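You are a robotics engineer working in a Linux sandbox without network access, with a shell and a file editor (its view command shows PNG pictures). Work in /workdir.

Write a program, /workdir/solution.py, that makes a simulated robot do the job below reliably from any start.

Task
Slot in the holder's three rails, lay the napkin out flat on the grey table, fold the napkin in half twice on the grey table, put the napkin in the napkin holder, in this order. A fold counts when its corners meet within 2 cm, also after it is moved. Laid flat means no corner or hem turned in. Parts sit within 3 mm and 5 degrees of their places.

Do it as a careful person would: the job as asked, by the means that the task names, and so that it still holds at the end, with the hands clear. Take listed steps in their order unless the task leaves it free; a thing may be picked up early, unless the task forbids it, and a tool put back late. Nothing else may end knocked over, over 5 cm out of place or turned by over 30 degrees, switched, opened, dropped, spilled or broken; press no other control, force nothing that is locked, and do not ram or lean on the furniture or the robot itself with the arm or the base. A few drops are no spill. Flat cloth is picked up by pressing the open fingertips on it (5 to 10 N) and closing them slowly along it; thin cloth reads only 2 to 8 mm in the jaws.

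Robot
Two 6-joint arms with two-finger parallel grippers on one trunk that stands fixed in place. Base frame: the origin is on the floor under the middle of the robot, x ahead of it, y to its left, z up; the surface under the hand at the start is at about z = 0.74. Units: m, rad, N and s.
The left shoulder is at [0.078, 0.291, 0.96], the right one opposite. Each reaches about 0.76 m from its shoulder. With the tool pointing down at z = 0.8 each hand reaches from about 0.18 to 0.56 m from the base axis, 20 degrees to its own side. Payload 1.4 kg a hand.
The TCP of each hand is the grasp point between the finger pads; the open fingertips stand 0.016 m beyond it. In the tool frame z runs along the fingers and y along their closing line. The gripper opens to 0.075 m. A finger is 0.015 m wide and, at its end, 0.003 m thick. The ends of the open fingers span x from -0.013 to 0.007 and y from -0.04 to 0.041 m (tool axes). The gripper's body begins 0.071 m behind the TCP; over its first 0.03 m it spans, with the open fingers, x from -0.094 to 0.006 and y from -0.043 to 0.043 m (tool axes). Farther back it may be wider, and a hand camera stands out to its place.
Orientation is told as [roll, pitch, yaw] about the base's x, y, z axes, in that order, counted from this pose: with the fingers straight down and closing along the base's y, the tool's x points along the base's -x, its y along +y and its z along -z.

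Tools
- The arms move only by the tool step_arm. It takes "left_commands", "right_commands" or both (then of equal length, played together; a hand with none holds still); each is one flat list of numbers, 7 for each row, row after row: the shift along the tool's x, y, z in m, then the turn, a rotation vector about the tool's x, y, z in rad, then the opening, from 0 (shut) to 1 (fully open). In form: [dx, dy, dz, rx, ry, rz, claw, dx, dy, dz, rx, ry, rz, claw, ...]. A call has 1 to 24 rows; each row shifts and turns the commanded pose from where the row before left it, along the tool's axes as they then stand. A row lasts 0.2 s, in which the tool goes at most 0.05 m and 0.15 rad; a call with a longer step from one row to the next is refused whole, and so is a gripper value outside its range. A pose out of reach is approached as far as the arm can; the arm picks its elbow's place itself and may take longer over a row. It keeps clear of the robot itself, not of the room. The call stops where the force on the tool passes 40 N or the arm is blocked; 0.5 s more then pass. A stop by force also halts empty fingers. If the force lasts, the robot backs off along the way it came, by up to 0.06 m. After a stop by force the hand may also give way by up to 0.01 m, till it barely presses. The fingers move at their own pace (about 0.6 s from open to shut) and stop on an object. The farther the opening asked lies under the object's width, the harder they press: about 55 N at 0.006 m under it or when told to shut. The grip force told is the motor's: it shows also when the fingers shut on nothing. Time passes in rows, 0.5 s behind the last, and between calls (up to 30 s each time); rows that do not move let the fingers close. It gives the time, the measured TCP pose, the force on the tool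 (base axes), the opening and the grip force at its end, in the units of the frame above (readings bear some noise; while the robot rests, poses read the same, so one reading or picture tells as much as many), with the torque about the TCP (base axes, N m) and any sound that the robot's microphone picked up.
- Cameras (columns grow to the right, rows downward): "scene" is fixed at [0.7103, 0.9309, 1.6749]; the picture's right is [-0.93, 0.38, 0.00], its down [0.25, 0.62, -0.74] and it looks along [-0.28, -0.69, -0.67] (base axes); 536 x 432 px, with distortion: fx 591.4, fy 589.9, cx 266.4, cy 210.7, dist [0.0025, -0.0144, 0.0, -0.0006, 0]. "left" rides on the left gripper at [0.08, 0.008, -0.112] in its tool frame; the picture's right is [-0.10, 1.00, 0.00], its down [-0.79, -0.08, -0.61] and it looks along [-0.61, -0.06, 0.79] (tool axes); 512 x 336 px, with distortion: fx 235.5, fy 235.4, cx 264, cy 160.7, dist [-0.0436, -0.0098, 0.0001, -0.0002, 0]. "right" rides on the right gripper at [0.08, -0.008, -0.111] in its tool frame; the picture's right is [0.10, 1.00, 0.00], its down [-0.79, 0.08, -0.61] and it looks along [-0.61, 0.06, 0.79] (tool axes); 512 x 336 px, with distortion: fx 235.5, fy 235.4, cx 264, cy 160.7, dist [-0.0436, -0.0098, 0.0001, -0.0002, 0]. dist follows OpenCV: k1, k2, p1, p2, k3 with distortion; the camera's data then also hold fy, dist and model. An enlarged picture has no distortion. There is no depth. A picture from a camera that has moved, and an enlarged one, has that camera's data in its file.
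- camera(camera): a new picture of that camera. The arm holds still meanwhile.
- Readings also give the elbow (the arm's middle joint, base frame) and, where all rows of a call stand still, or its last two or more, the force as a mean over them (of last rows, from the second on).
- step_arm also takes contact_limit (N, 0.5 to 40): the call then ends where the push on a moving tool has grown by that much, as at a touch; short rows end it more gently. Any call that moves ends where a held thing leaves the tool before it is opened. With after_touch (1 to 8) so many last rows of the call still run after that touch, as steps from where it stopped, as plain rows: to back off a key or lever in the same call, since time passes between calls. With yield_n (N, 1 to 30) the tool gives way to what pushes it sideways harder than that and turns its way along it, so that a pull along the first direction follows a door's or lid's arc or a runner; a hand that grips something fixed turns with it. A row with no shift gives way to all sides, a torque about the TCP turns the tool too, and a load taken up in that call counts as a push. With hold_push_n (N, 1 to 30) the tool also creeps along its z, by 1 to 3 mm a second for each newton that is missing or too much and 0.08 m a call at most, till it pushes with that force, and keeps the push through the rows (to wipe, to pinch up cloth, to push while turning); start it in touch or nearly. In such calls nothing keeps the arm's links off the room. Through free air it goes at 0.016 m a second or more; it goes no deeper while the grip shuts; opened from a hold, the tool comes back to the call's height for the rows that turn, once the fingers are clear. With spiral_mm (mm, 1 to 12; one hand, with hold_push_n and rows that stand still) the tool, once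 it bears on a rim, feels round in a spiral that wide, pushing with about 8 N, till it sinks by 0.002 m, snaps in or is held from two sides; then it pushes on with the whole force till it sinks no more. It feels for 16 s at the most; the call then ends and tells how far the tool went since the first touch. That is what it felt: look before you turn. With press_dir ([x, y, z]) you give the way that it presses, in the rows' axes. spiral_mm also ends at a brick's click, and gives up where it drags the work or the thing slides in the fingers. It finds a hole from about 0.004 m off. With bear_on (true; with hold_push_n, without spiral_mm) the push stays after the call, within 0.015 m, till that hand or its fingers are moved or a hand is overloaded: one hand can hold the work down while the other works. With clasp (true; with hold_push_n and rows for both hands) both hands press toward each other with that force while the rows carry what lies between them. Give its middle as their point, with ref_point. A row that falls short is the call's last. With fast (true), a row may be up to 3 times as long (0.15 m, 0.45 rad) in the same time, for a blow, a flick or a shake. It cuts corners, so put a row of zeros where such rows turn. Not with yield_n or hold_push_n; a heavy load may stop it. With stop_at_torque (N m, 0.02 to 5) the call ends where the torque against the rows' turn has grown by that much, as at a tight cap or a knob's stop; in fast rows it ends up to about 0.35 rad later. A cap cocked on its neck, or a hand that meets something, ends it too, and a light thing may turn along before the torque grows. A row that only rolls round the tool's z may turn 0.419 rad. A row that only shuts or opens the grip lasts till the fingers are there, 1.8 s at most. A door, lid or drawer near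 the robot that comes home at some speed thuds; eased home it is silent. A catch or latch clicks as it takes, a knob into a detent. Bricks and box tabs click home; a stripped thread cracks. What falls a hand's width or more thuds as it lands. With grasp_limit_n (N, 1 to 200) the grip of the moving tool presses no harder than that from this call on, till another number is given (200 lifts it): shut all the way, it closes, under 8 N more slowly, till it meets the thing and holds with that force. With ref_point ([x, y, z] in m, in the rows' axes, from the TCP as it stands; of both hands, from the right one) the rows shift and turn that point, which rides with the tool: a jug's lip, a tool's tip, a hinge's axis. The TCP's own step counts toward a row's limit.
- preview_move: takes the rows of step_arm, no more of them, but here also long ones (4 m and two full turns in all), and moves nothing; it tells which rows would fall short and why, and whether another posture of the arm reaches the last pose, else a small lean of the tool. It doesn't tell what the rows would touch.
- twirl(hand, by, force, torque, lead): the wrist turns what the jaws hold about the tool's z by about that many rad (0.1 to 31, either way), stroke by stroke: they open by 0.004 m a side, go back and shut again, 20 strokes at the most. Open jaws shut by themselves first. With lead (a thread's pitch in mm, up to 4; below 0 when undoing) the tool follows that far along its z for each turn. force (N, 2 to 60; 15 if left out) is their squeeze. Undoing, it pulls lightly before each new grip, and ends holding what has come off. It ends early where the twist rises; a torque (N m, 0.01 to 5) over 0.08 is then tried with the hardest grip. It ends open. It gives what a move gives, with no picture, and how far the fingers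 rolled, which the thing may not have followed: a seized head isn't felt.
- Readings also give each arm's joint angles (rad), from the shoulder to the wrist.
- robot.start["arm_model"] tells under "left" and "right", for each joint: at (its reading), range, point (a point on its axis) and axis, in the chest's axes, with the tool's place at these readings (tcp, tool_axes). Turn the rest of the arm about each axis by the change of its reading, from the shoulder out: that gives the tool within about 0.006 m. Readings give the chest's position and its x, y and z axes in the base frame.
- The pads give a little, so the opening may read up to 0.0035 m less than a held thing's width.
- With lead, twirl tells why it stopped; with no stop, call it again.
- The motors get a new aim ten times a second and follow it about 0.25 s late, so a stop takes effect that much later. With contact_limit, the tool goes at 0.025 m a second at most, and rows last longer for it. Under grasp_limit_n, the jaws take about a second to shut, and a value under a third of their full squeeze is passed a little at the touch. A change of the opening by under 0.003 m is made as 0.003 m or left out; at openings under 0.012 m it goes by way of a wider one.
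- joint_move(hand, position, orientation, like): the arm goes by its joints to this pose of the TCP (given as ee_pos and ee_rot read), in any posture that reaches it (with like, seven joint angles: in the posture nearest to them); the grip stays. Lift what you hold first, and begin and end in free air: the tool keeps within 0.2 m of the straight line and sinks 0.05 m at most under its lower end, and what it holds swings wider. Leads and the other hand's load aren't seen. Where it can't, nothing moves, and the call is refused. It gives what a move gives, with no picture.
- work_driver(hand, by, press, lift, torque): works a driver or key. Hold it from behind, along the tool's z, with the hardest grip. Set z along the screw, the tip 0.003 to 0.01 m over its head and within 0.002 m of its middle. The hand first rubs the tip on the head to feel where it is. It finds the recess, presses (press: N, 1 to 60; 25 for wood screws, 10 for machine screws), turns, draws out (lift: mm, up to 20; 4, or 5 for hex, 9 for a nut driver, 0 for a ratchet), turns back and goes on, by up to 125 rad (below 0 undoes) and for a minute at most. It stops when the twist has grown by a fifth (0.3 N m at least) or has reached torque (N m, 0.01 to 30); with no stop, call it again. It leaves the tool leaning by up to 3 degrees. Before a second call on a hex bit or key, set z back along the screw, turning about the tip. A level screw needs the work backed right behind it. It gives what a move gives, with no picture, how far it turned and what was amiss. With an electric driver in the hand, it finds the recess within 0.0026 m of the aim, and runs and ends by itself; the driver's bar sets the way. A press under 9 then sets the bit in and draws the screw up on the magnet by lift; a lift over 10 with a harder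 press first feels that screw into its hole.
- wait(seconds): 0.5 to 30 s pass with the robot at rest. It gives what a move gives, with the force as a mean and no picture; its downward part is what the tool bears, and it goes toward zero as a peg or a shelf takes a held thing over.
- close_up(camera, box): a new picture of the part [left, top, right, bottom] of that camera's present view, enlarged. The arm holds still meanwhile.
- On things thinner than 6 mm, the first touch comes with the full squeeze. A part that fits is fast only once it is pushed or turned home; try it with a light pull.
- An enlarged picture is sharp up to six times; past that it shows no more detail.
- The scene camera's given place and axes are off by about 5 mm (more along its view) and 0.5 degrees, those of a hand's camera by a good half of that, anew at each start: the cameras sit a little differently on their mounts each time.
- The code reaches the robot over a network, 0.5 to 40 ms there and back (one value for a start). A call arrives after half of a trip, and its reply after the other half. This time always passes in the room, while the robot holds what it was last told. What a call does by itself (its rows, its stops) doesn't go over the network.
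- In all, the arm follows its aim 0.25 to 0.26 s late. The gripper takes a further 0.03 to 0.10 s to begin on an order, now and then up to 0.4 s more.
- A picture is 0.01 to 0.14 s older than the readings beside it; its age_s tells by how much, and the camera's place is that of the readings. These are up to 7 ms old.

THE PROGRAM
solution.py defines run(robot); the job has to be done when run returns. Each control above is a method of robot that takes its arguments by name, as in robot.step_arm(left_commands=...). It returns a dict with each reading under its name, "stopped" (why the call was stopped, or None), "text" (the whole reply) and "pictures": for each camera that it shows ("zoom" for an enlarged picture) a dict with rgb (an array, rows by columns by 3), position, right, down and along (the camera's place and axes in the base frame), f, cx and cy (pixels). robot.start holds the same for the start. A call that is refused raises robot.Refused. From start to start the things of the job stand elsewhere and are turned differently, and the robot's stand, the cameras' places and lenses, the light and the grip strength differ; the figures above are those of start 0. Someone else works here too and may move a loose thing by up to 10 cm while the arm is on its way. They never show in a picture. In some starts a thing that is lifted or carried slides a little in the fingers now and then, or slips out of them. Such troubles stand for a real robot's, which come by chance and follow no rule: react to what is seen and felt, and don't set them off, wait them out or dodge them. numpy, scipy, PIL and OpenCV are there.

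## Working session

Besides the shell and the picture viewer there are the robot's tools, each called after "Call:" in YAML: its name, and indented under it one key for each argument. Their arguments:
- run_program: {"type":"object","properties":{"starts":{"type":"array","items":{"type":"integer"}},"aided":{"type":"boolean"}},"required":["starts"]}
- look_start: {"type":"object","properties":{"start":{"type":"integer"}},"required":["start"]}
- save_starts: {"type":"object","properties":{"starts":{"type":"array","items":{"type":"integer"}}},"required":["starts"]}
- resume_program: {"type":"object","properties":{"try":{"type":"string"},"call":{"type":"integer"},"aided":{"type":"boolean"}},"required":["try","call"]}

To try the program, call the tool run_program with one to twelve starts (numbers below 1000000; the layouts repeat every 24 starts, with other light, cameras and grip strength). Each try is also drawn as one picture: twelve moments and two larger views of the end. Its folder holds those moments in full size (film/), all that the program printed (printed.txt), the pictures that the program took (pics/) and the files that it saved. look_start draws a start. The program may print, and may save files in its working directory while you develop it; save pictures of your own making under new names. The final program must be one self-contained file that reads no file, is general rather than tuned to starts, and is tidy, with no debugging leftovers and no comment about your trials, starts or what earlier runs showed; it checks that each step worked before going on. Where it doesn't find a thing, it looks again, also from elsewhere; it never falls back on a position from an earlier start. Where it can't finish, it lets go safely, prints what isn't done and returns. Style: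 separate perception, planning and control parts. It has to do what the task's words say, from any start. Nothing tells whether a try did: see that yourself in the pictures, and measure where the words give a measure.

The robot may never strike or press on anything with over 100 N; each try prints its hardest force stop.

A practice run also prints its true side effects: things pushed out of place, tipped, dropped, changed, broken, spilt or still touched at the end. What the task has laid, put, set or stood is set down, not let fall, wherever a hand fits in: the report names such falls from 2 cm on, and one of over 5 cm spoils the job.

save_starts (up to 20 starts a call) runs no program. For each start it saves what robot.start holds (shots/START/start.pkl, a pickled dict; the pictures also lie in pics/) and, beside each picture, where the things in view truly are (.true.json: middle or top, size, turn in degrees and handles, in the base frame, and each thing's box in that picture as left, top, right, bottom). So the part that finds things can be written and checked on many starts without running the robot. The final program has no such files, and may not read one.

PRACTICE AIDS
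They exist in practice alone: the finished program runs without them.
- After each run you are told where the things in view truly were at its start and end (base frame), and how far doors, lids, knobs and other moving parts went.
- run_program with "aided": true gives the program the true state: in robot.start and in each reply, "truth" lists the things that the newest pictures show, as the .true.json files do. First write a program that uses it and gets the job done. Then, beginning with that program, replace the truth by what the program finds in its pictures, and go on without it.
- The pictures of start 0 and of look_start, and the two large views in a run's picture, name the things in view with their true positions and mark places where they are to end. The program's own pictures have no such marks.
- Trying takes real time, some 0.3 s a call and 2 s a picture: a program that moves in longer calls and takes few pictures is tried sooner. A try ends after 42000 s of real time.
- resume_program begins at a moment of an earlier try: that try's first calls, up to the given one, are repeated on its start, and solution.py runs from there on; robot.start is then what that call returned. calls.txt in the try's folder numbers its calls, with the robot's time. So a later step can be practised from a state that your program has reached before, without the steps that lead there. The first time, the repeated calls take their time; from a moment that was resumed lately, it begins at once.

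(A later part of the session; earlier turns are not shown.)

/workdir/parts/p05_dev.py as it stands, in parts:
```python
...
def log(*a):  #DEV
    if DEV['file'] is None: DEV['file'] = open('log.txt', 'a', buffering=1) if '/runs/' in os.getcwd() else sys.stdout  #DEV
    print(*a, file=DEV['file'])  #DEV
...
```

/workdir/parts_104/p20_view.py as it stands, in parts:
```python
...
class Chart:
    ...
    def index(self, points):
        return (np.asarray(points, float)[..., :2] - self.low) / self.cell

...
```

View /workdir/view/a.png

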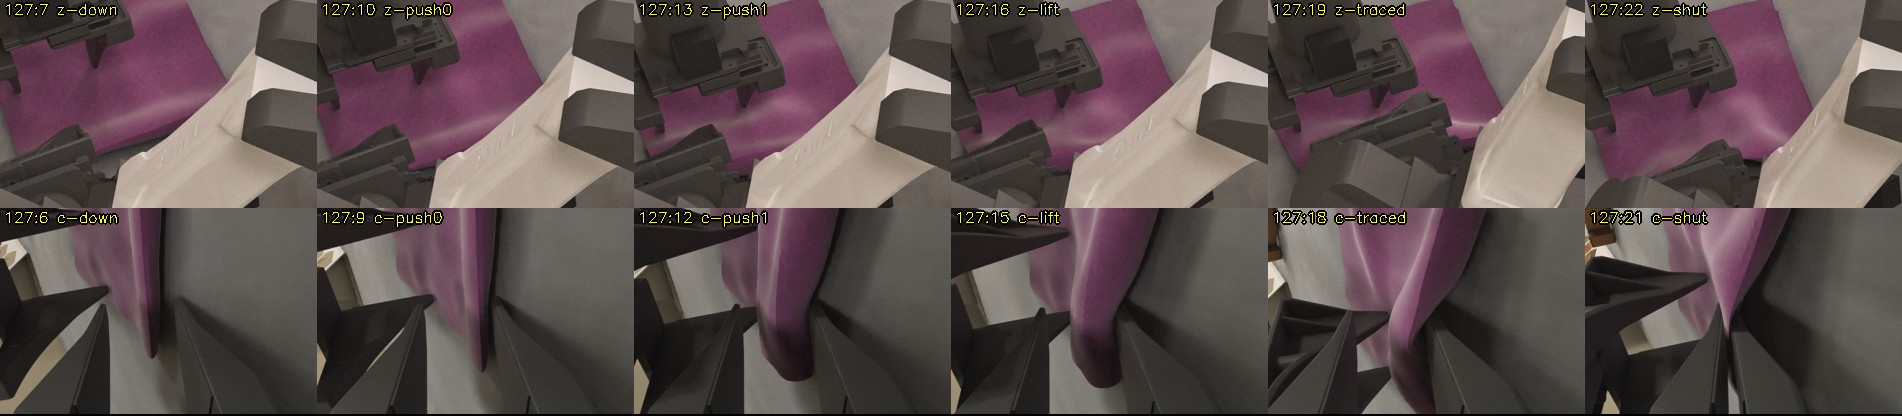

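```bash
cd /workdir; cat parts/p74*.py; cat > fc.py <<'E'
import sys,glob,re,ast,numpy as np
S=np.array([[-1,-1],[1,-1],[1,1],[-1,1]])*165.
def resid(c):
    best=None
    for Q in (S,S[::-1]):
        w=np.ones(4)
        for _ in range(8):
            m=(c*w[:,None]).sum(0)/w.sum(); q=(Q*w[:,None]).sum(0)/w.sum(); z=((c-m)@[1,1j]*np.conj((Q-q)@[1,1j])*w).sum(); z/=abs(z)
            r=abs((c-m)@[1,1j]-z*((Q-q)@[1,1j])); w=1/(1+(r/4)**2)
        if best is None or r.sum()<best.sum(): best=r
    return best
if __name__=='__main__':
 for d in sorted(sum([glob.glob('runs/'+g) for g in sys.argv[1].split(',')],[])):
    L=open(d+'/log.txt').readlines(); out=[]
    for i,l in enumerate(L):
        if l.startswith('NAPKIN check1'):
            s=[x for x in L[i:i+4] if x.startswith('SHEET')]
            if not s: continue
            c=np.array(ast.literal_eval(l[l.index('[['):l.index(']]')+2])).astype(float); m=re.findall(r'\[([^\]]*)\]',s[0]); op=float(l.split()[3])
            if op<.9: continue
            n=[x for x in L[:i] if x.startswith('  pic')][-1].split()[1]; r=resid(c[:,:2]); k=r.argmax()
            out.append(f"{n}: {op:.2f} c{r[k]:.0f}z{c[k,2]-740:.0f} top{float(l.split()[5])*1000-740:.0f} {'x'.join(m[1].replace('.','').split())} r{','.join(m[2].replace('.','').split()[:3])}")
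    print(d[14:],' | '.join(out))
E
python fc.py '104*'
```

```text
class Spreader:
    """Lays the napkin out flat: takes two corners, lets it hang from them and draws it down on the table.

    The pinched hem lands turned in. It is slid over the table's edge, where it falls open, and drawn back."""

    HANG, FREE = 0.32, NAPKIN_SIDE - Grip.CREST - 0.031
    ACROSS = direction(np.pi / 2)
    ROUNDS = 60

    def __init__(self, bench):
        self.bench, self.rig, self.hands = bench, bench.rig, ClothHands(bench)
        self.shun, self.slides, self.combs = [], 0, 0

    def lay_flat(self, folded=False, anew=False):
        """Gives the napkin as a sheet, once it lies flat. folded tells that it lies in layers; anew, it is taken up in any case."""
        bench, best, stale = self.bench, 0.0, 0
        self.shun, self.combs = [], 2
        for number in range(self.ROUNDS):
            sheet = None if anew and number == 0 else bench.check_sheet(Pose(self.middle), SPREAD)
            if sheet is not None:
                checkpoint(bench, f'flat_{DEV["calls"]}'); log('FLAT')  #DEV
                return sheet
            DEV['tag'] = f'survey{number}'  #DEV
            napkin = bench.find_napkin(self.middle)
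            checkpoint(bench, f'round_{DEV["calls"]}')  #DEV
            share = napkin.area / NAPKIN_SIDE ** 2
            log(f'AREA {share:.2f}')  #DEV
            if self.take_out(napkin, number) or self.comb(napkin):
                continue
            best, stale = (share, 0) if share > best + 0.04 else (best, stale + 1)
            afresh = stale > (5 if best < 0.75 else 7)
            self.try_once(napkin, Grip.NARROW if share < 0.62 and (stale + folded) % 2 else Grip.WIDE, afresh)
            best, stale = best * (not afresh), stale - (self.slides > 0)
        raise Halt("the napkin is not laid out flat")

    def take_out(self, napkin, number):
        """Tows a napkin that lies in the holder out onto the table. Tells whether it lay there."""
        bench, arm, holder = self.bench, self.rig.left, self.bench.holder
        if np.abs(holder.inverse() @ napkin.centre)[:2].max() > BASE_HALF - 0.02:
            return False
        spot = np.clip(holder.inverse() @ napkin.spots(direction(-2.36 + 1.2 * np.sin(2 * number)))[0], -0.065, 0.065)
        raised = pinch_pose(arm, holder @ at_height(spot, POST_TOP), heading(outward(arm, holder.p)), 0.8, holder)[0]
        log('TAKEOUT', spot, raised is not None)  #DEV
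        if raised is None:
            return False
        pose = raised.shifted((BASE_TOP - POST_TOP) * UP)
        bench.rest([self.rig.right])
        bench.travel({arm: hovering(pose)}, Grip.NARROW)
        if not self.hands.pinch({arm: pose}, Grip.NARROW + 0.01 * (number % 2)):
            self.rig.go(arm, arm.goal.shifted(0.14 * UP), speed=0.02, free=False)
            self.tow(arm)
        return True

    def comb(self, napkin):
        """Opens the hem of a napkin that was just laid, or draws in what then still hangs over the edge. Tells whether it did."""
        comb, strokes = Comb(self.bench.arms, napkin, self.bench.holder), None
        if comb.spread and self.combs == 0:
            strokes = comb.push_and_pull(self.middle)
        elif comb.spread and self.combs == 1 and comb.nears.min() < comb.edge + 0.005:
            strokes = [comb.pull(self.middle)]
        self.combs += 1
        if not strokes or not all(strokes):
            return False
        self.hands.press_along(*strokes)
        return True

    @property
    def near(self):
        """How far ahead the near hem is to lie, for the left hand to reach the far one."""
        x, y, _ = self.bench.holder.p
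        return max(np.interp(y, (0.15, 0.2), (0.22, 0.245)), x - TABLE_BEFORE + 0.008)

    @property
    def middle(self):
        return self.place(self.near + NAPKIN_SIDE / 2, 0.0)

    def place(self, x, height, width=NAPKIN_SIDE):
        """The middle of a hem that lies across the table, beside the holder."""
        return np.array([x, min(self.bench.holder.p[1] - BASE_HALF - 0.04, 0.04) - max(width, NAPKIN_SIDE) / 2, TABLE_Z + height])

    def aim(self, grips):
        """Hovers over the grips and finds their tips again from close by. Tells whether the cloth is still there."""
        self.bench.travel({grip.arm: hovering(grip.pose) for grip in grips}, JAW_TRAVEL)
        DEV['tag'] = 'hover'  #DEV
        for grip in grips:
            sight = Sight(self.rig.look(grip.arm.name))
            region = np.linalg.norm(TABLE_CHART.points(TABLE_Z) - grip.point, axis=-1) < 0.06
            near = [corner for corner in sight.corners(region)
                    if norm(corner.point - grip.corner.point) < 0.04 and corner.inward @ grip.corner.inward > 0.6]
            corner = min(near, key=lambda c: c.flaw + 50 * norm(c.point - grip.corner.point), default=None)
            if corner is not None and corner.flaw < 3.5:
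                log('  re-aim', grip.arm.name, ((corner.point - grip.corner.point) * 1000).round(), f'{grip.corner.flaw:.1f} -> {corner.flaw:.1f}')  #DEV
                corner.flaw = min(corner.flaw, grip.corner.flaw)
                grip.corner = corner
            if not grip.place(sight.cloth | ~sight.known & region, self.bench.holder):
                return False
        return True

    def take(self, grips):
        """Pinches the cloth at the grips. Gives those that hold it."""
        empty = grips
        for tilt in (0.0, 0.02, -0.02):
            if not empty or not self.aim(empty):
                break
            arms = self.hands.pinch({grip.arm: tilted(grip.pose, tilt) for grip in empty}, grips[0].opening,
                                    [grip.arm for grip in empty if grip.corner.flaw < 1.8])
            empty = [grip for grip in empty if grip.arm in arms]
        return [grip for grip in grips if grip not in empty]

    def tow(self, arm):
        """Lets the napkin hang from one hand and lays it down across the table."""
        first, last = self.place(0.42, self.HANG) + 0.1 * self.ACROSS, self.place(0.42, 0.015) - 0.2 * self.ACROSS
        if arm is self.rig.left:
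            first[1], last[1] = max(last[1], -0.22), first[1] + 0.03
        yaw = np.clip(tool_yaw(arm.goal), *np.sort([-1.6 * arm.side, 0.6 * arm.side]))
        self.rig.go(arm, arm.goal.shifted(max(0.0, TABLE_Z + 0.1 - arm.tip[2]) * UP))
        self.bench.rest([self.rig.other(arm)])
        self.bench.travel({arm: carry_pose(first, yaw)})
        self.rig.go(arm, carry_pose(last, yaw), speed=0.03)
        self.hands.let_go([arm], 0.04)

    def hang(self, grips, top):
        """Lifts both grips till the hem hangs across at top, and draws it taut. Gives the hands' yaws and span."""
        rig, hands = self.rig, self.hands
        begin = {grip.arm: tool_yaw(grip.pose) for grip in grips}
        yaws = {grip.arm: begin[grip.arm] + wrap(-grip.arm.side * np.pi / 2 - heading(grip.hem)) for grip in grips}
        line, middle = rig.left.tip - rig.right.tip, at_height((rig.left.tip + rig.right.tip) / 2, TABLE_Z + 0.12)
        span = min(norm(line) - 0.005, 0.33)
        rig.move({arm: Way(arm.goal.shifted(0.08 * UP)) for arm in yaws},
                 *[hands.abreast({arm: begin[arm] + part * (yaws[arm] - begin[arm]) for arm in yaws}, middle + part * (top - middle),
                                 direction(heading(line) + part * wrap(np.pi / 2 - heading(line))), span + part * max(0.0, 0.18 - span))
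                   for part in (0.25, 0.5, 0.75, 1.0)], speed=0.03)
        span = hands.stretch(yaws, top, self.ACROSS, max(span, 0.18), 0.4)
        zoom(rig, 'z-hang', top - 0.15 * UP, 0.2); log(f'HANG span {span:.3f} yaws {np.round(list(yaws.values()), 2)}')  #DEV
        return yaws, span

    def draw_down(self, yaws, span, stations):
        """Takes both hands through stations of x, height and tilt. Tells whether they still hold the napkin."""
        if len(self.hands.holding()) == 2:
            self.rig.move(*[self.hands.abreast(yaws, self.place(x, height, span + 0.025), self.ACROSS, span, tilt)
                            for x, height, tilt in stations], speed=0.025, free=False)
        return len(self.hands.holding()) == 2

    def lay(self, grips):
        """Draws the hanging napkin down on the table, toward the robot. Tells whether both hands kept it."""
        last = max(self.bench.holder.p[0] - TABLE_BEFORE + 0.035, NEAREST_X)
        first, tilt = last + 0.365, 0.8
        yaws, span = self.hang(grips, self.place(first - 0.08, self.HANG))
        touched = (last + self.FREE - 0.03, self.FREE - 0.015, 0.7 * tilt)
        stations = [(first, self.FREE + 0.04, tilt), (first, self.FREE + 0.02, tilt), *np.linspace(touched, (last, 0.012, -0.5), 5)]
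        if not self.draw_down(yaws, span, stations):
            return False
        self.hands.let_go(list(yaws))
        return True

    def try_once(self, napkin, opening, afresh):
        """Takes the napkin up and lays it down again; afresh, by one corner alone. Slides it nearer first where that pays."""
        bench, holder = self.bench, self.bench.holder
        hems = [] if afresh else likely_hems(napkin, self.shun)
        cost, grips = choose_grips(napkin, hems, bench.arms, holder, opening)
        log('  hems', [(round(c, 1), a.point[:2].round(2).tolist(), b.point[:2].round(2).tolist()) for c, a, b in hems[:3]], round(cost, 1))  #DEV
        if hems and cost > hems[0][0] + 1.2 and self.slides < 2:
            motion = bring_within_reach(napkin, *hems[0][1:], holder)
            if self.hands.slide(napkin.spots(unit(motion @ napkin.centre - napkin.centre)), motion):
                self.shun, self.slides = [(motion @ place, cost) for place, cost in self.shun], self.slides + 1
                return
        grips, self.slides = grips or choose_tow(napkin, bench.arms, holder, opening, self.shun), 0
        if not grips:
            raise Halt("the napkin lies out of reach")
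        log('GRIPS', [(g.corner.point[:2].round(3).tolist(), round(g.corner.flaw, 1), round(float(g.cost), 2)) for g in grips], f"toward{'f' * bool(len(grips) == 2 and np.cross(grips[1].point - grips[0].point, napkin.centre - grips[0].point)[2] < 0)}{'n' * (opening < .05)}{'*' * (len(grips) == 2 and hold_hem(grips))}:{corner_ids(grips)}")  #DEV
        bench.rest([self.rig.other(grips[0].arm)] if len(grips) == 1 else [])
        held = self.take(grips)
        if len(held) < len(grips) and (not held or napkin.area > 0.4 * NAPKIN_SIDE ** 2):
            log('TAKE failed')  #DEV
            for grip in held:
                self.hands.unpinch([grip.arm], opening)
            self.shun += [(grip.corner.point, 1.5) for grip in grips if grip not in held]
            return
        self.shun, self.combs = [], 0
        if len(held) < 2 or not self.lay(held):
            for arm in self.hands.holding():
                log('TOW')  #DEV
                self.tow(arm)
120 67: 0.98 c3z1 top9 334x331 r4,4,4
126 69: 0.99 c6z1 top13 333x332 r11,4,3 | 80: 0.99 c3z1 top7 333x333 r4,4,3 | 139: 0.98 c6z13 top13 333x332 r7,5,4 | 200: 0.96 c16z9 top20 330x326 r13,8,8 | 211: 0.97 c7z10 top11 333x329 r7,6,5 | 264: 0.98 c7z2 top10 331x330 r10,7,4 | 276: 0.98 c5z1 top8 333x333 r11,8,5 | 287: 1.00 c5z1 top8 333x334 r8,6,4 | 363: 0.98 c9z16 top16 330x331 r6,6,5
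127 55: 0.98 c4z11 top11 331x331 r9,8,7 | 114: 0.98 c69z1 top13 333x331 r42,22,21 | 120: 0.92 c72z1 top24 307x332 r20,17,14 | 125: 0.98 c67z1 top11 332x334 r41,20,5 | 132: 0.90 c56z1 top26 307x332 r34,20,16 | 137: 0.98 c58z1 top13 333x333 r39,22,4 | 148: 0.99 c60z1 top12 333x331 r39,21,5 | 160: 0.98 c61z1 top13 333x331 r40,21,4 | 172: 0.98 c58z1 top12 330x333 r38,20,3 | 184: 0.98 c57z1 top12 333x334 r38,19,3 | 196: 1.00 c58z1 top13 333x334 r40,22,4 | 203: 0.92 c55z1 top25 301x331 r33,20,20 | 208: 0.97 c56z1 top12 333x333 r38,20,4 | 255: 0.99 c51z3 top22 333x332 r31,14,6 | 266: 0.98 c49z3 top15 332x334 r29,14,10 | 278: 0.97 c49z3 top17 331x332 r30,14,12 | 290: 0.97 c51z4 top17 329x330 r30,13,11 | 302: 0.98 c27z1 top21 332x332 r21,19,7 | 314: 0.98 c30z1 top18 330x333 r21,20,9 | 327: 0.97 c31z1 top20 330x328 r21,19,7
130 124: 0.98 c41z15 top15 331x331 r26,11,9 | 136: 0.98 c38z16 top16 331x330 r27,8,5 | 148: 0.98 c40z16 top16 331x328 r28,10,6 | 159: 0.99 c41z16 top16 331x330 r28,10,6 | 170: 0.98 c43z14 top14 329x330 r28,9,6 | 181: 0.99 c40z15 top15 332x331 r28,9,6 | 192: 0.99 c41z15 top15 332x329 r28,9,6 | 203: 0.98 c42z15 top15 331x330 r28,9,5 | 214: 0.98 c42z15 top15 330x330 r29,9,7 | 270: 0.96 c32z21 top21 327x325 r27,13,8 | 281: 0.96 c33z17 top17 328x328 r25,13,8 | 292: 0.97 c32z18 top18 329x328 r25,11,6
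133 53: 0.94 c15z1 top18 309x328 r9,9,9 | 58: 1.00 c4z1 top13 330x331 r5,4,4 | 243: 0.98 c30z1 top15 330x331 r7,3,3 | 314: 0.96 c41z1 top22 328x326 r16,15,14 | 325: 0.96 c41z1 top23 329x330 r18,8,7 | 336: 0.97 c30z1 top18 329x330 r16,14,13
135 61: 0.98 c5z1 top10 333x330 r5,5,5 | 132: 0.96 c9z17 top17 332x325 r7,7,6 | 307: 0.99 c8z10 top10 333x331 r7,5,4
136 66: 0.99 c27z1 top11 333x332 r19,11,5 | 78: 0.99 c19z13 top13 335x333 r7,7,6
137 55: 1.00 c5z13 top13 333x331 r6,3,3 | 114: 0.90 c43z6 top15 333x299 r22,13,11 | 126: 0.99 c3z1 top7 332x330 r4,3,2
140 55: 1.00 c2z1 top10 333x333 r5,5,4
143 171: 0.96 c29z21 top21 331x326 r22,8,6 | 184: 0.98 c12z1 top10 333x331 r13,10,7 | 191: 0.93 c16z1 top23 315x332 r21,16,13 | 196: 0.98 c12z1 top11 333x332 r12,8,7 | 207: 0.97 c15z1 top11 332x332 r14,10,7 | 219: 0.97 c53z4 top9 332x332 r32,15,9 | 230: 0.98 c52z3 top9 332x333 r31,14,9 | 242: 0.98 c53z4 top10 332x332 r32,15,9 | 248: 0.91 c66z3 top19 302x332 r31,14,11 | 253: 0.98 c50z4 top9 333x333 r31,14,9 | 259: 0.91 c57z3 top16 309x331 r13,12,11 | 264: 0.98 c54z4 top10 332x332 r32,16,9
```

```bash
cd /workdir && cat pv.py; python pv.py 4 104_start127:114,148,196,255,302 104_start130:124,214,270 104_start143:171,184,219,242 104_start133:243,314 104_start136:66,78; for s in 127 130 143; do echo $s; grep -E "^GRIPS|^SHEET|^TOW|^FLAT|^TAKE" runs/104_start$s/log.txt | awk '/^GRIPS/{printf "%s ",$NF} /^TOW|^FLAT|^TAKE/{printf "%s ",$1} /^SHEET/{split($0,a,"rim "); split(a[2],b," "); printf "%s ",b[1]}' | sed 's/toward//g'; echo; done
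```

```text
from lib import *
ims=[]
for a in sys.argv[2:]:
    run,ns=a.split(':')
    for n in ns.split(','):
        d=pickle.load(open(glob.glob(f'runs/{run}*/rec/{int(n):03d}.pkl')[0],'rb')); im=cv2.imdecode(d['pic']['rgb'],1)
        im=cv2.resize(im,(512,336),interpolation=cv2.INTER_CUBIC); text(im,f'{run} {n} {d["cam"]} {d["tag"]}'); ims.append(im)
grid(ims,'view/a.png',int(sys.argv[1]))
127
[65. *:3c [34. [9. FLAT [31. [97. [104. [120. n*:-2 [68. fn*:03 [25. [42. *:03 [20. [41. *:03 [34. [39. *:03 [21. [39. *:03 [14. [40. *:03 [24. [38. *:03 [13. [38. *:03 [12. [40. *:03 [33. [38. :0 TOW [92. fn:02 TAKE [93. :d- [125. fn:a- [222. [220. [217. fn:3- [34. fn:a1 [20. [31. :01 [29. [29. :01 [27. [30. :01 [29. [30. f:d2 [48. [21. *:32 [29. [21. :32 [47. [21. :32 
130
[116. [87. :-3 [166. fn:b- [209. f:0- TAKE [198. n:0- TAKE [209. :-- TAKE [209. [193. fn:-d [229. :3 TOW [216. [197. [194. f:b- [99. fn*:d- [64. f*:01 [42. [26. *:01 [24. [27. *:01 [27. [28. *:01 [27. [28. *:01 [25. [28. *:01 [26. [28. *:01 [26. [28. *:01 [26. [28. *:01 [25. [29. :2 TOW [158. [160. [157. f:0b [77. f:b2 [100. [89. n:-2 [114. :-2 [106. fn:a3 [89. f*:b2 [30. [27. *:12 [29. [25. *:12 [26. [25. *:12 [26. 
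143
[177. :3c TAKE [176. n:3c TAKE [177. :a- [85. f*:a1 [142. fn*:32 [198. [169. [100. f:31 [101. fn:0- [85. :a- [164. n:-2 [174. :0 TOW [188. f*:-3 [70. f*:c0 [230. n:10 TAKE [230. f:1- TAKE [230. n:c0 [258. [251. [248. :1 TOW [198. [189. fn:a1 [80. :-1 [83. fn*:32 [10. [22. f*:01 [14. [13. *:01 [21. [12. *:01 [24. [14. *:01 [31. [32. *:01 [33. [31. *:01 [33. [32. *:01 [31. [31. *:01 [13. [32. :1 TOW [93. [112. :a1 [69. 
```

View /workdir/view/a.png

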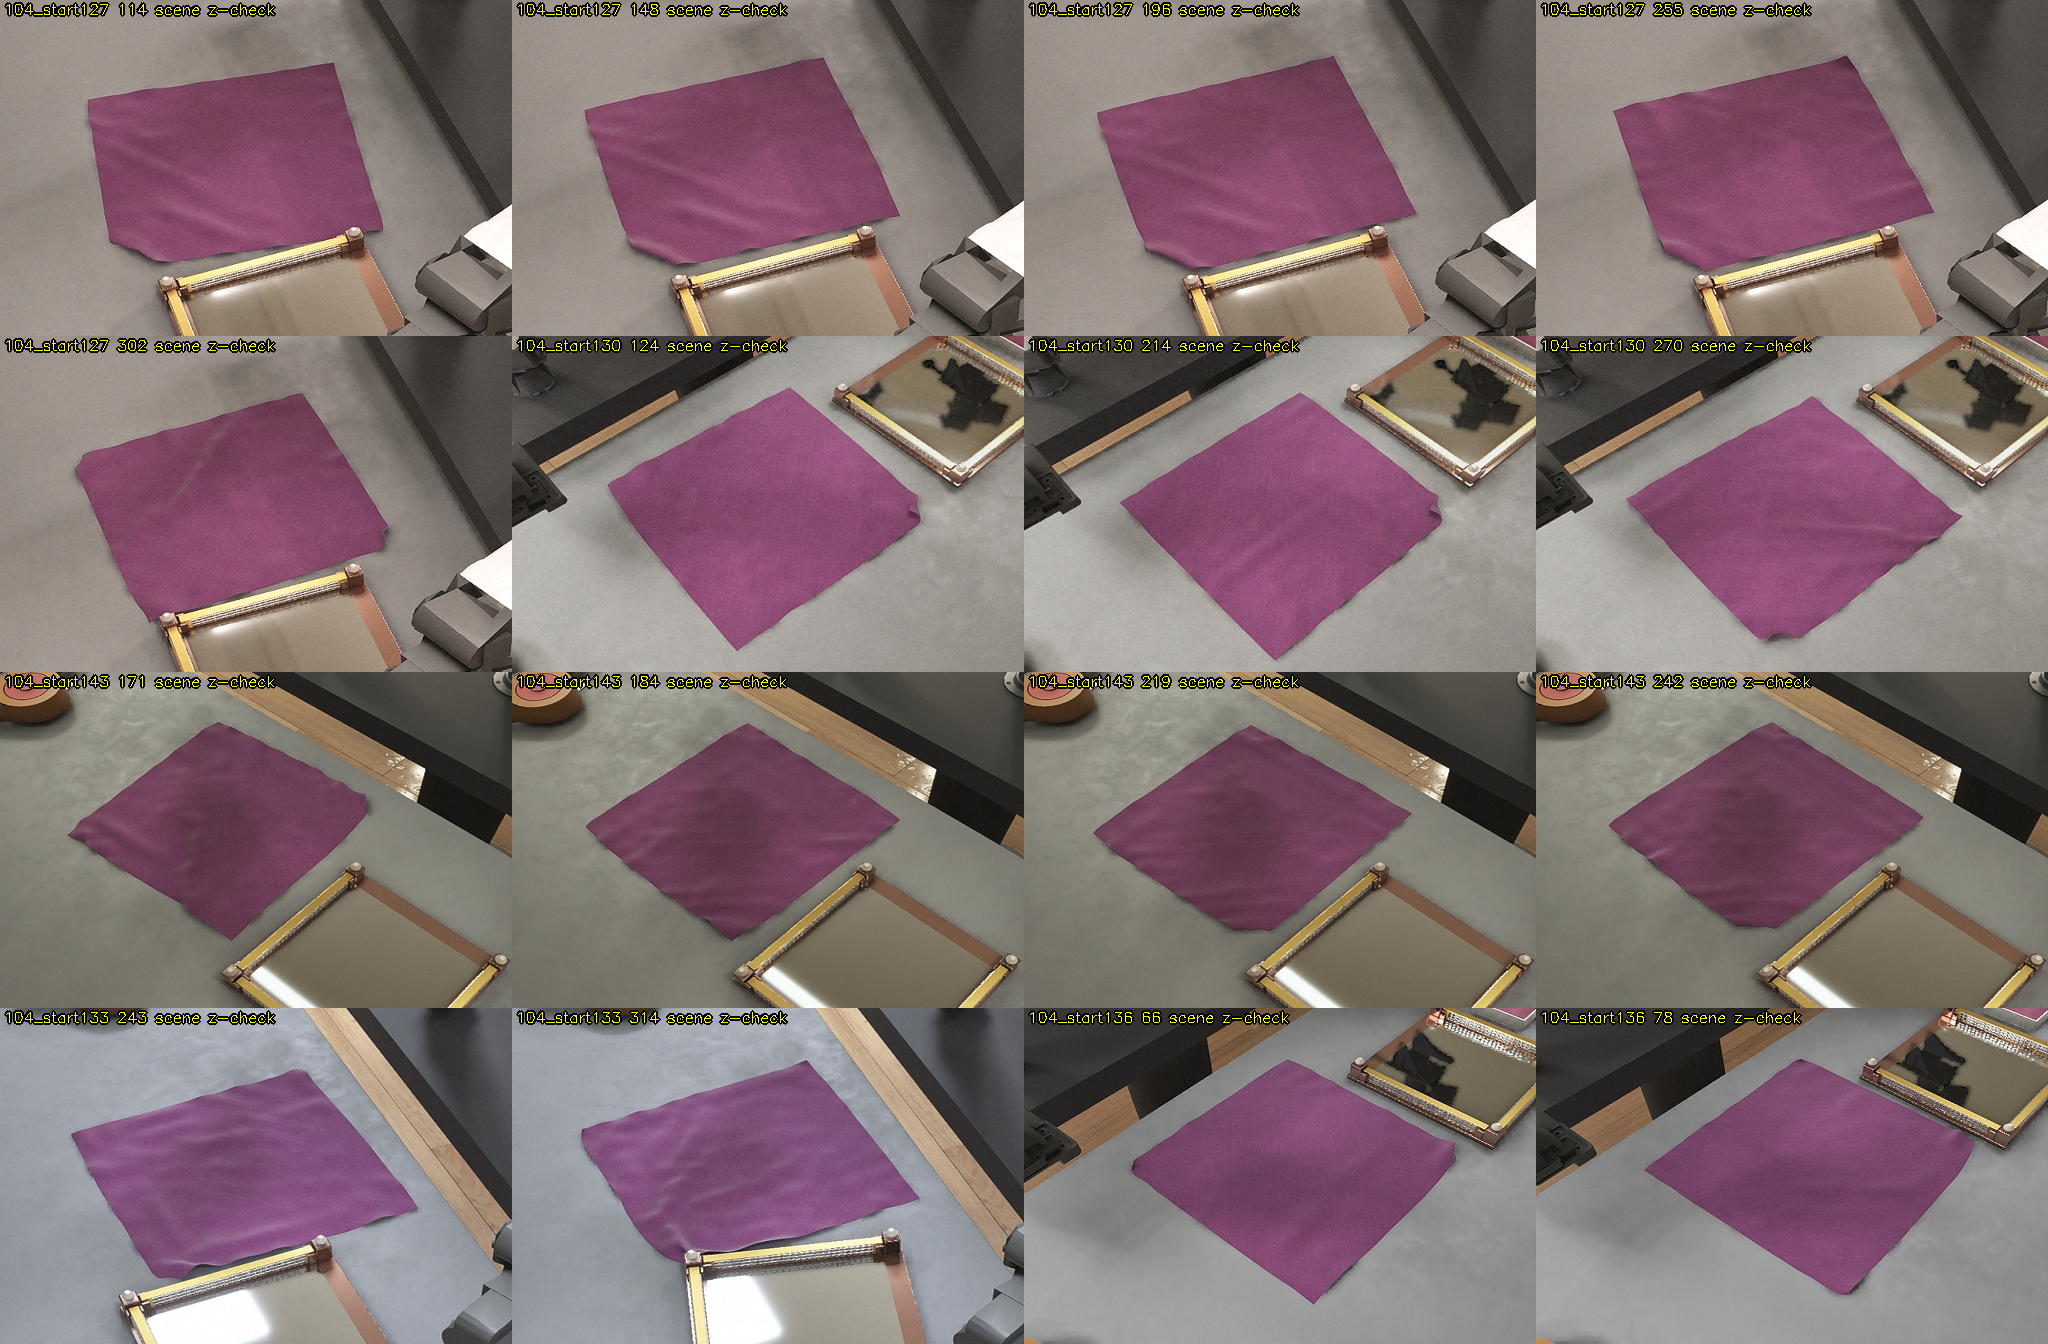

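```bash
cd /workdir && cat parts/p44*.py; sed -n 1,135p parts/p42*.py
```

```text
# =============================================================================
# Planning: where to take the napkin
# =============================================================================

class Grip:
    """A pinch of cloth next to a tip of its outline. It raises a pleat along the hem that runs most nearly toward `toward`.

    Wide jaws take all layers, narrow ones often just the uppermost."""

    WIDE, NARROW, CREST = 0.068, 0.046, 0.046

    def __init__(self, arm, corner, toward, opening):
        self.arm, self.corner, self.toward, self.opening = arm, corner, toward, opening
        self.pose, self.cost = None, np.inf

    @property
    def point(self):
        return self.pose @ FINGERTIP

    @property
    def at_corner(self):
        return self.corner.flaw < 2.6

    @property
    def hem(self):
        return max(self.corner.hems, key=lambda hem: hem @ self.toward) if self.at_corner else self.toward

    def plan(self, cloth, holder, lean=0.0):
        """Finds how the hand can stand at the tip, and where. Tells whether it can."""
        point = at_height(self.corner.point + 0.06 * self.corner.inward - 0.028 * self.hem, TABLE_Z)
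        self.pose, self.cost = pinch_pose(self.arm, point, heading(self.hem), 1.6, holder, lean)
        if self.cost > 0.6:
            pose, cost = pinch_pose(self.arm, point, heading(-self.hem), 0.55, holder, -lean)
            if cost + 0.3 < self.cost:
                self.pose, self.cost = pose, cost + 0.3
        return self.pose is not None and self.place(cloth, holder)

    def place(self, cloth, holder, margin=0.006):
        """Shifts the pinch to the place nearest to the tip that has both fingers on the cloth. Tells whether there is one."""
        tip, closing = self.corner.point, self.pose.R[:, 1]
        inset = self.CREST - margin if self.at_corner else self.opening / 2 + 0.003
        pads = np.array([side * inset * closing + s * unit(np.cross(closing, UP)) for side in (-1, 1) for s in (-0.006, 0.006)])
        shifts = Chart((-0.07, -0.07), (0.07, 0.07), 0.002).points(0.0).reshape(-1, 3)
        depth = ndimage.distance_transform_edt(cloth) * TABLE_CHART.cell
        index = TABLE_CHART.index((tip + shifts)[:, None] + pads)
        fits = ndimage.map_coordinates(depth, np.moveaxis(index, -1, 0), order=1).min(axis=1) > margin
        fits &= np.abs(holder.inverse() @ ((tip + shifts)[:, None] + pads))[..., :2].max(axis=-1).min(axis=1) > BASE_HALF + 0.012
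        fits &= ((tip + shifts)[:, None] + pads)[..., 0].min(axis=1) > holder.p[0] - TABLE_BEFORE + 0.005
        if not fits.any():
            return False
        point = at_height(tip + shifts[fits][np.linalg.norm(shifts[fits], axis=1).argmin()], TABLE_Z)
        pose = tip_pose(point, self.pose.R)
        if not can_pinch(self.arm, pose, holder):
            pose = pinch_pose(self.arm, point, tool_yaw(pose), 0.27, holder)[0]
        self.pose = self.pose if pose is None else pose
        return pose is not None


def backed_off(pose, back=0.09):
    return pose.shifted(-back * pose.R[:, 2])


def hovering(pose):
    return pose.shifted(0.08 * UP)


def grip_choices(napkin):
    """The corner-like tips, and the outermost points all round."""
    choices = [corner for corner in napkin.corners if corner.flaw < 3.5]
    for angle in np.arange(0, 2 * np.pi, np.pi / 8):
        tip = napkin.points[(napkin.points @ direction(angle)).argmax()]
        if all(norm(tip - other.point) > 0.03 for other in choices):
            inward = unit(napkin.points[np.linalg.norm(napkin.points - tip, axis=1) < 0.04].mean(axis=0) - tip)
            choices.append(Corner(tip, inward, (rot(0.7 * UP) @ inward, rot(-0.7 * UP) @ inward), 4.5))
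    return choices


def hem_side(napkin, one, two):
    """The direction, square to the line between two tips, in which less cloth lies beyond it, and how far that reaches."""
    normal = unit(np.cross(two.point - one.point, UP))
    return min(((sign * normal, ((napkin.points - one.point) @ (sign * normal)).max()) for sign in (1, -1)), key=lambda side: side[1])


def tip_cost(corner, shun):
    """Small for a tip that looks like one of the napkin's own corners. shun lists places, each with a cost of its own."""
    return 2.25 * np.log(np.clip(corner.flaw, 0.8, 4.5)) + sum(cost for place, cost in shun if norm(corner.point - place) < 0.06)


def likely_hems(napkin, shun):
    """Pairs of tips, the left one first, each with a cost that is small if they may well be the corners of one hem."""
    pairs, share = [], napkin.area / NAPKIN_SIDE ** 2
    for one, two in itertools.combinations(sorted(grip_choices(napkin), key=lambda corner: -corner.point[1]), 2):
        spare = norm(two.point - one.point) - NAPKIN_SIDE
        if spare > -0.18:
            cost = share * (47 * hem_side(napkin, one, two)[1] + 36 * max(0.0, -spare)) + 66 * np.clip(spare - 0.01, 0.0, 0.1)
            pairs.append((cost + tip_cost(one, shun) + tip_cost(two, shun) + 3 * share * unit(two.point - one.point)[1], one, two))
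    return sorted(pairs, key=lambda pair: pair[0])


def choose_grips(napkin, hems, arms, holder, opening):
    """The cost of the likeliest of these hems that the hands reach, and a grip for each hand on it. None if they reach none."""
    best = (np.inf, None)
    for cost, one, two in hems[:12]:
        line, outer = unit(two.point - one.point), hem_side(napkin, one, two)[0]
        if cost > best[0] or line[1] > -0.1:
            continue
        grips = [Grip(arm, corner, unit(arm.side * line + 0.35 * outer * (corner.flaw < 2.6)), opening) for arm, corner in zip(arms, (one, two))]
        for lean in (0.0, 0.3, 0.6):
            if not all(grip.plan(napkin.mask, holder, lean) for grip in grips):
                break
            if clearance({grip.arm: grip.pose for grip in grips}) > 0.035:
                best = min(best, (cost + sum(2 * max(0.0, grip.cost - 0.4) for grip in grips), grips), key=lambda pair: pair[0])
                break
    return best


def bring_within_reach(napkin, one, two, holder):
    """The motion of the napkin on the table that sets these two tips abreast before the hands, beside the holder."""
    turn = Pose().turned(np.clip(wrap(np.pi / 2 - heading(one.point - two.point)), -0.8, 0.8) * UP, napkin.centre)
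    tips, points = turn @ np.array([one.point, two.point]), turn @ napkin.points
    ahead = max(np.clip(tips[:, 0].mean(), 0.32, 0.47) - tips[:, 0].mean(), holder.p[0] - TABLE_BEFORE - 0.03 - points[:, 0].min())
    aside = min(-0.06 - tips[:, 1].mean(), holder.p[1] - BASE_HALF - 0.03 - points[:, 1].max())
    return turn.shifted([ahead, aside, 0.0])


def stroke(arm, spot, motion, yaws, holder):
    """The arm's poses that take a spot on the table along with a motion, from the first of these yaws that it can. Or None."""
    frames = [Pose(spot).toward(motion @ Pose(spot), part) for part in (0.0, 0.33, 0.67, 1.0)]
    for yaw in yaws:
        poses = [pinch_pose(arm, frame.p, yaw + frame.yaw, 0.0, holder, np.interp(frame.p[0], (0.29, 0.39), (-0.4, 0.0)))[0]
                 for frame in frames]
        if None not in poses:
            return poses
    return None


def plan_slide(arms, spots, motion, holder):
    """One arm's stroke that takes one of these spots along with a motion. None if no arm can."""
    for spot in spots:
        middle = (2 * spot + motion @ spot) / 3
        for arm in sorted(arms, key=lambda arm: norm(spot + motion @ spot - 2 * arm.chain.base)):
            yaws = heading(outward(arm, middle)) - motion.yaw / 2 + np.array([0.0, 0.5, -0.5, 1.0, -1.0, 1.5, -1.5])
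            poses = stroke(arm, spot, motion, yaws, holder)
            if poses:
                return {arm: poses}
    return None


class Comb:
    """Strokes of both hands that push a spread napkin's near hem over the table's edge, and pull it back by the far one.

    ends has, for each hand, the near and the far end of the cloth in its lane."""

    INSET = 0.045

    def __init__(self, arms, napkin, holder):
        self.holder, self.edge = holder, holder.p[0] - TABLE_BEFORE
        x, y, _ = napkin.points.T
        self.ends = {}
        for arm in arms:
            lane = napkin.centre[1] + 0.095 * arm.side
            tracks = [x[np.abs(y - lane - finger) < 0.004] for finger in (-0.03, 0.03)]
            if min(map(len, tracks)) > 0:
                ends = max(map(min, tracks)), min(map(max, tracks))
                self.ends[arm] = np.array([[end, lane, TABLE_Z] for end in ends])
        self.nears, self.fars = np.array([ends[:, 0] for ends in self.ends.values()]).reshape(-1, 2).T
        self.spread = len(self.ends) == 2 and (self.fars - self.nears).min() > 0.19

    def both(self, spots, motion):
        strokes = {arm: stroke(arm, spot, motion, -arm.side * np.array([0.0, 0.3, 0.6]), self.holder) for arm, spot in spots.items()}
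        return strokes if all(strokes.values()) else None

    def push_and_pull(self, middle):
        """Both strokes, or None if the arms can't make them."""
        tuck = NAPKIN_SIDE - (self.fars - self.nears).min()
        way = min(self.nears.max() + np.clip(tuck + 0.035, 0.085, 0.125), self.fars.min() - 0.125) - self.edge
        spots = {arm: np.array([max(self.edge + 0.018, 0.2) + way, *ends[0, 1:]]) for arm, ends in self.ends.items()}
        strokes = [self.both(spots, Pose([-way, 0.0, 0.0])), self.pull(middle, way)]
        log('COMB', (self.nears * 1000).round(), (self.fars * 1000).round(), f'edge {self.edge:.3f} way {way:.3f}', [bool(s) for s in strokes])  #DEV
        return strokes if all(strokes) else None

    def pull(self, middle, pushed=0.0):
        """The stroke that squares the far hem, and draws the napkin as near to this middle as the arms can. Or None."""
        spots = {arm: ends[1] - [pushed + self.INSET, 0.0, 0.0] for arm, ends in self.ends.items()}
        left, right = spots.values()
        line = flat_pose((left + right) / 2, np.clip(heading(left - right) - np.pi / 2, -0.2, 0.2))
        for short in (-0.02, 0.0, 0.02, 0.04):
            strokes = self.both(spots, Pose(middle + [NAPKIN_SIDE / 2 - self.INSET - short, 0.0, 0.0]) @ line.inverse())
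            if strokes:
                log('PULL', short, round(line.yaw, 2))  #DEV
                return strokes
        return None


def choose_tow(napkin, arms, holder, opening, shun):
    """A grip for one hand, on the likeliest corner that it reaches, in a list that is empty if there is none."""
    for corner in sorted(grip_choices(napkin), key=lambda corner: tip_cost(corner, shun)):
        for arm in sorted(arms, key=lambda arm: norm((corner.point - arm.chain.base)[:2])):
            grip = Grip(arm, corner, outward(arm, corner.point), opening)
            if grip.plan(napkin.mask, holder):
                return [grip]
    return []


def tip_pose(tip, axes):
    """The tool's pose that has its fingertips at this point."""
    return Pose(np.asarray(tip, float) - axes @ FINGERTIP, axes)


def outward(arm, point):
    return direction(heading(np.asarray(point) - arm.chain.base))


def carry_pose(tip, yaw, lean=0.0):
    """The fingers leaning by so much about their closing line, away from the camera's side."""
    return tip_pose(tip, tool_axes(yaw, lean * direction(yaw)))


def arms_apart(joints):
    """The gap between two arms at these joint angles."""
    return balls_apart(*(arm.chain.body(q) for arm, q in joints.items()))


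def clearance(poses):
    return arms_apart({arm: arm.chain.solve(pose)[0] for arm, pose in poses.items()})


def route_clearance(joints, stages):
    """The least gap between the arms, or one and the stand, on swings through stages of joint angles."""
    gaps = []
    for stage in stages:
        for part in np.linspace(0.1, 1, 10):
            now = {arm: q + part * (stage.get(arm, q) - q) for arm, q in joints.items()}
            gaps += [arms_apart(now)] + [arm.chain.off_stand(now[arm]) + 0.013 for arm in stage]
        joints = {**joints, **stage}
    return min(gaps)


def plan_route(joints, goals, idle):
    """Stages of poses that take the arms from these joint angles to their goals, clear of the robot. Idle arms may make way."""
    singly = [{arm: pose} for arm, pose in goals.items()]
    aside = {arm: rest_pose(arm) for arm in joints if arm in goals or arm in idle}
    halfway = {arm: arm.chain.forward((joints[arm] + arm.chain.solve(pose)[0]) / 2) for arm, pose in goals.items()}
    routes = [[goals], singly, singly[::-1]]
    routes += [[{arm: pose.shifted([out, 0.0, 0.0]) for arm, pose in halfway.items()}, goals] for out in (0.05, 0.1)]
    routes += [[{arm: pose}, goals] for arm, pose in aside.items()] + [[aside, goals]]
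    best = (-np.inf, None)
    for route in routes:
        gap = route_clearance(joints, [{arm: arm.chain.solve(pose)[0] for arm, pose in stage.items()} for stage in route])
        best = (gap, route) if gap > best[0] + 0.003 else best
        if gap > 0.025:
            break
    if best[0] < .025 or best[1] is not routes[0]: log(f'  ROUTE gap {best[0]:.3f}', [i for i, r in enumerate(routes) if r is best[1]], [[a.name for a in s] for s in best[1]])  #DEV
    return best[1]


def off_holder(arm, q, holder):
    """How far the hand, but for its fingertips, keeps from the holder."""
    balls = np.delete(arm.chain.body(q)[9:], 8, axis=0)
    return min(off_box(balls, holder, (BASE_HALF, BASE_HALF, POST_TOP)), balls_apart(balls, np.c_[holder @ PEARLS, [0.011] * 4]))


def can_hold(arm, pose):
    """Whether the arm reaches this pose clear of the stand."""
    q, reached = arm.chain.solve(pose)
    return reached and arm.chain.off_stand(q) > 0.018


def arching(begin, end, part, up):
    """The pose that has gone part of the way from one pose to another, and up of the way in height."""
    pose = begin.toward(end, part)
    return Pose(at_height(pose.p, begin.toward(end, up).p[2]), pose.R)


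def can_pinch(arm, pose, holder):
    """Whether the arm reaches this low pose with something to spare, clear of the stand and the holder."""
    wrist = pose @ [-0.044, 0.0, -0.185] - arm.chain.base
    if norm(wrist[:2]) > 0.55 or abs(wrap(tool_yaw(pose) - heading(wrist))) > 2.0:
        return False
    q, reached = arm.chain.solve(pose.shifted(0.008 * outward(arm, pose.p)))
    return reached and arm.chain.off_stand(q) > 0.022 and off_holder(arm, q, holder) > 0.003


def pinch_pose(arm, point, yaw, swerve, holder, lean=0.0):
    """A reachable pose with both fingertips level at this point, turned from yaw by swerve at most, and its cost.

    It leans by lean or more, if it can."""
    turns = np.arange(-int(swerve / 0.13), int(swerve / 0.13) + 1) * 0.13
    for cost, turn, lean in sorted((abs(turn) + 0.8 * abs(part - lean), turn, part) for turn in turns
                                   for part in np.arange(-6, 7) * 0.1):
        pose = carry_pose(point, yaw + turn, lean)
        if can_pinch(arm, pose, holder):
            return pose, cost
    return None, np.inf


def view_pose(arm, target, yaw, height, slant=0.31):
    """A reachable pose from which the arm's camera, about so high, sees the target clear of the fingers."""
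    sight = unit([-0.3, 0.0, 0.95])
    for back in np.arange(0.0, 0.4, 0.03):
        for lift in (height, height - 0.03, height - 0.06):
            eye = target + lift * (UP - slant * direction(yaw)) - back * outward(arm, target)
            eye[0] = max(eye[0], NEAREST_X)
            axes = tool_axes(yaw)
            turn = np.cross(axes @ sight, unit(target - eye))
            axes = rot(unit(turn) * np.arcsin(norm(turn))) @ axes
            pose = Pose(eye - axes @ arm.mount.p, axes)
            q, reached = arm.chain.solve(pose)
            if reached and pose.p[0] > NEAREST_X and pose.p[2] > TABLE_Z + 0.1 and arm.chain.off_stand(q) > 0.02:
                return pose
    return None


def rest_pose(arm, swing=0.0):
    """A pose out of the way, with the arm swung so much farther to its side."""
    return carry_pose([0.29 + 0.1 * swing ** 2, 0.42 * arm.side, 0.94 - 0.025 * swing], 0.0).turned(swing * arm.side * UP, arm.chain.base)


def out_of_sight(arm, eye, points):
    """The rest pose in which the arm hides the fewest of these points from the eye."""
    rays = (points - eye) / np.linalg.norm(points - eye, axis=1, keepdims=True)

    def hidden(pose):
        balls = arm.chain.body(arm.chain.solve(pose)[0])
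        return (np.linalg.norm(np.cross(rays[:, None], balls[:, :3] - eye), axis=-1) < balls[:, 3] + 0.025).any(axis=1).sum()

    return min((rest_pose(arm, swing) for swing in (0.0, 0.3, 0.6, 0.9, 1.2)), key=hidden)


def tool_yaw(pose):
    """The yaw that tool_axes takes for this pose, lean aside."""
    lean = np.cross(-UP, pose.R[:, 2])
    upright = rot(-unit(lean) * np.arccos(np.clip(-pose.R[2, 2], -1, 1))) @ pose.R
    return heading(-upright[:, 0])
```

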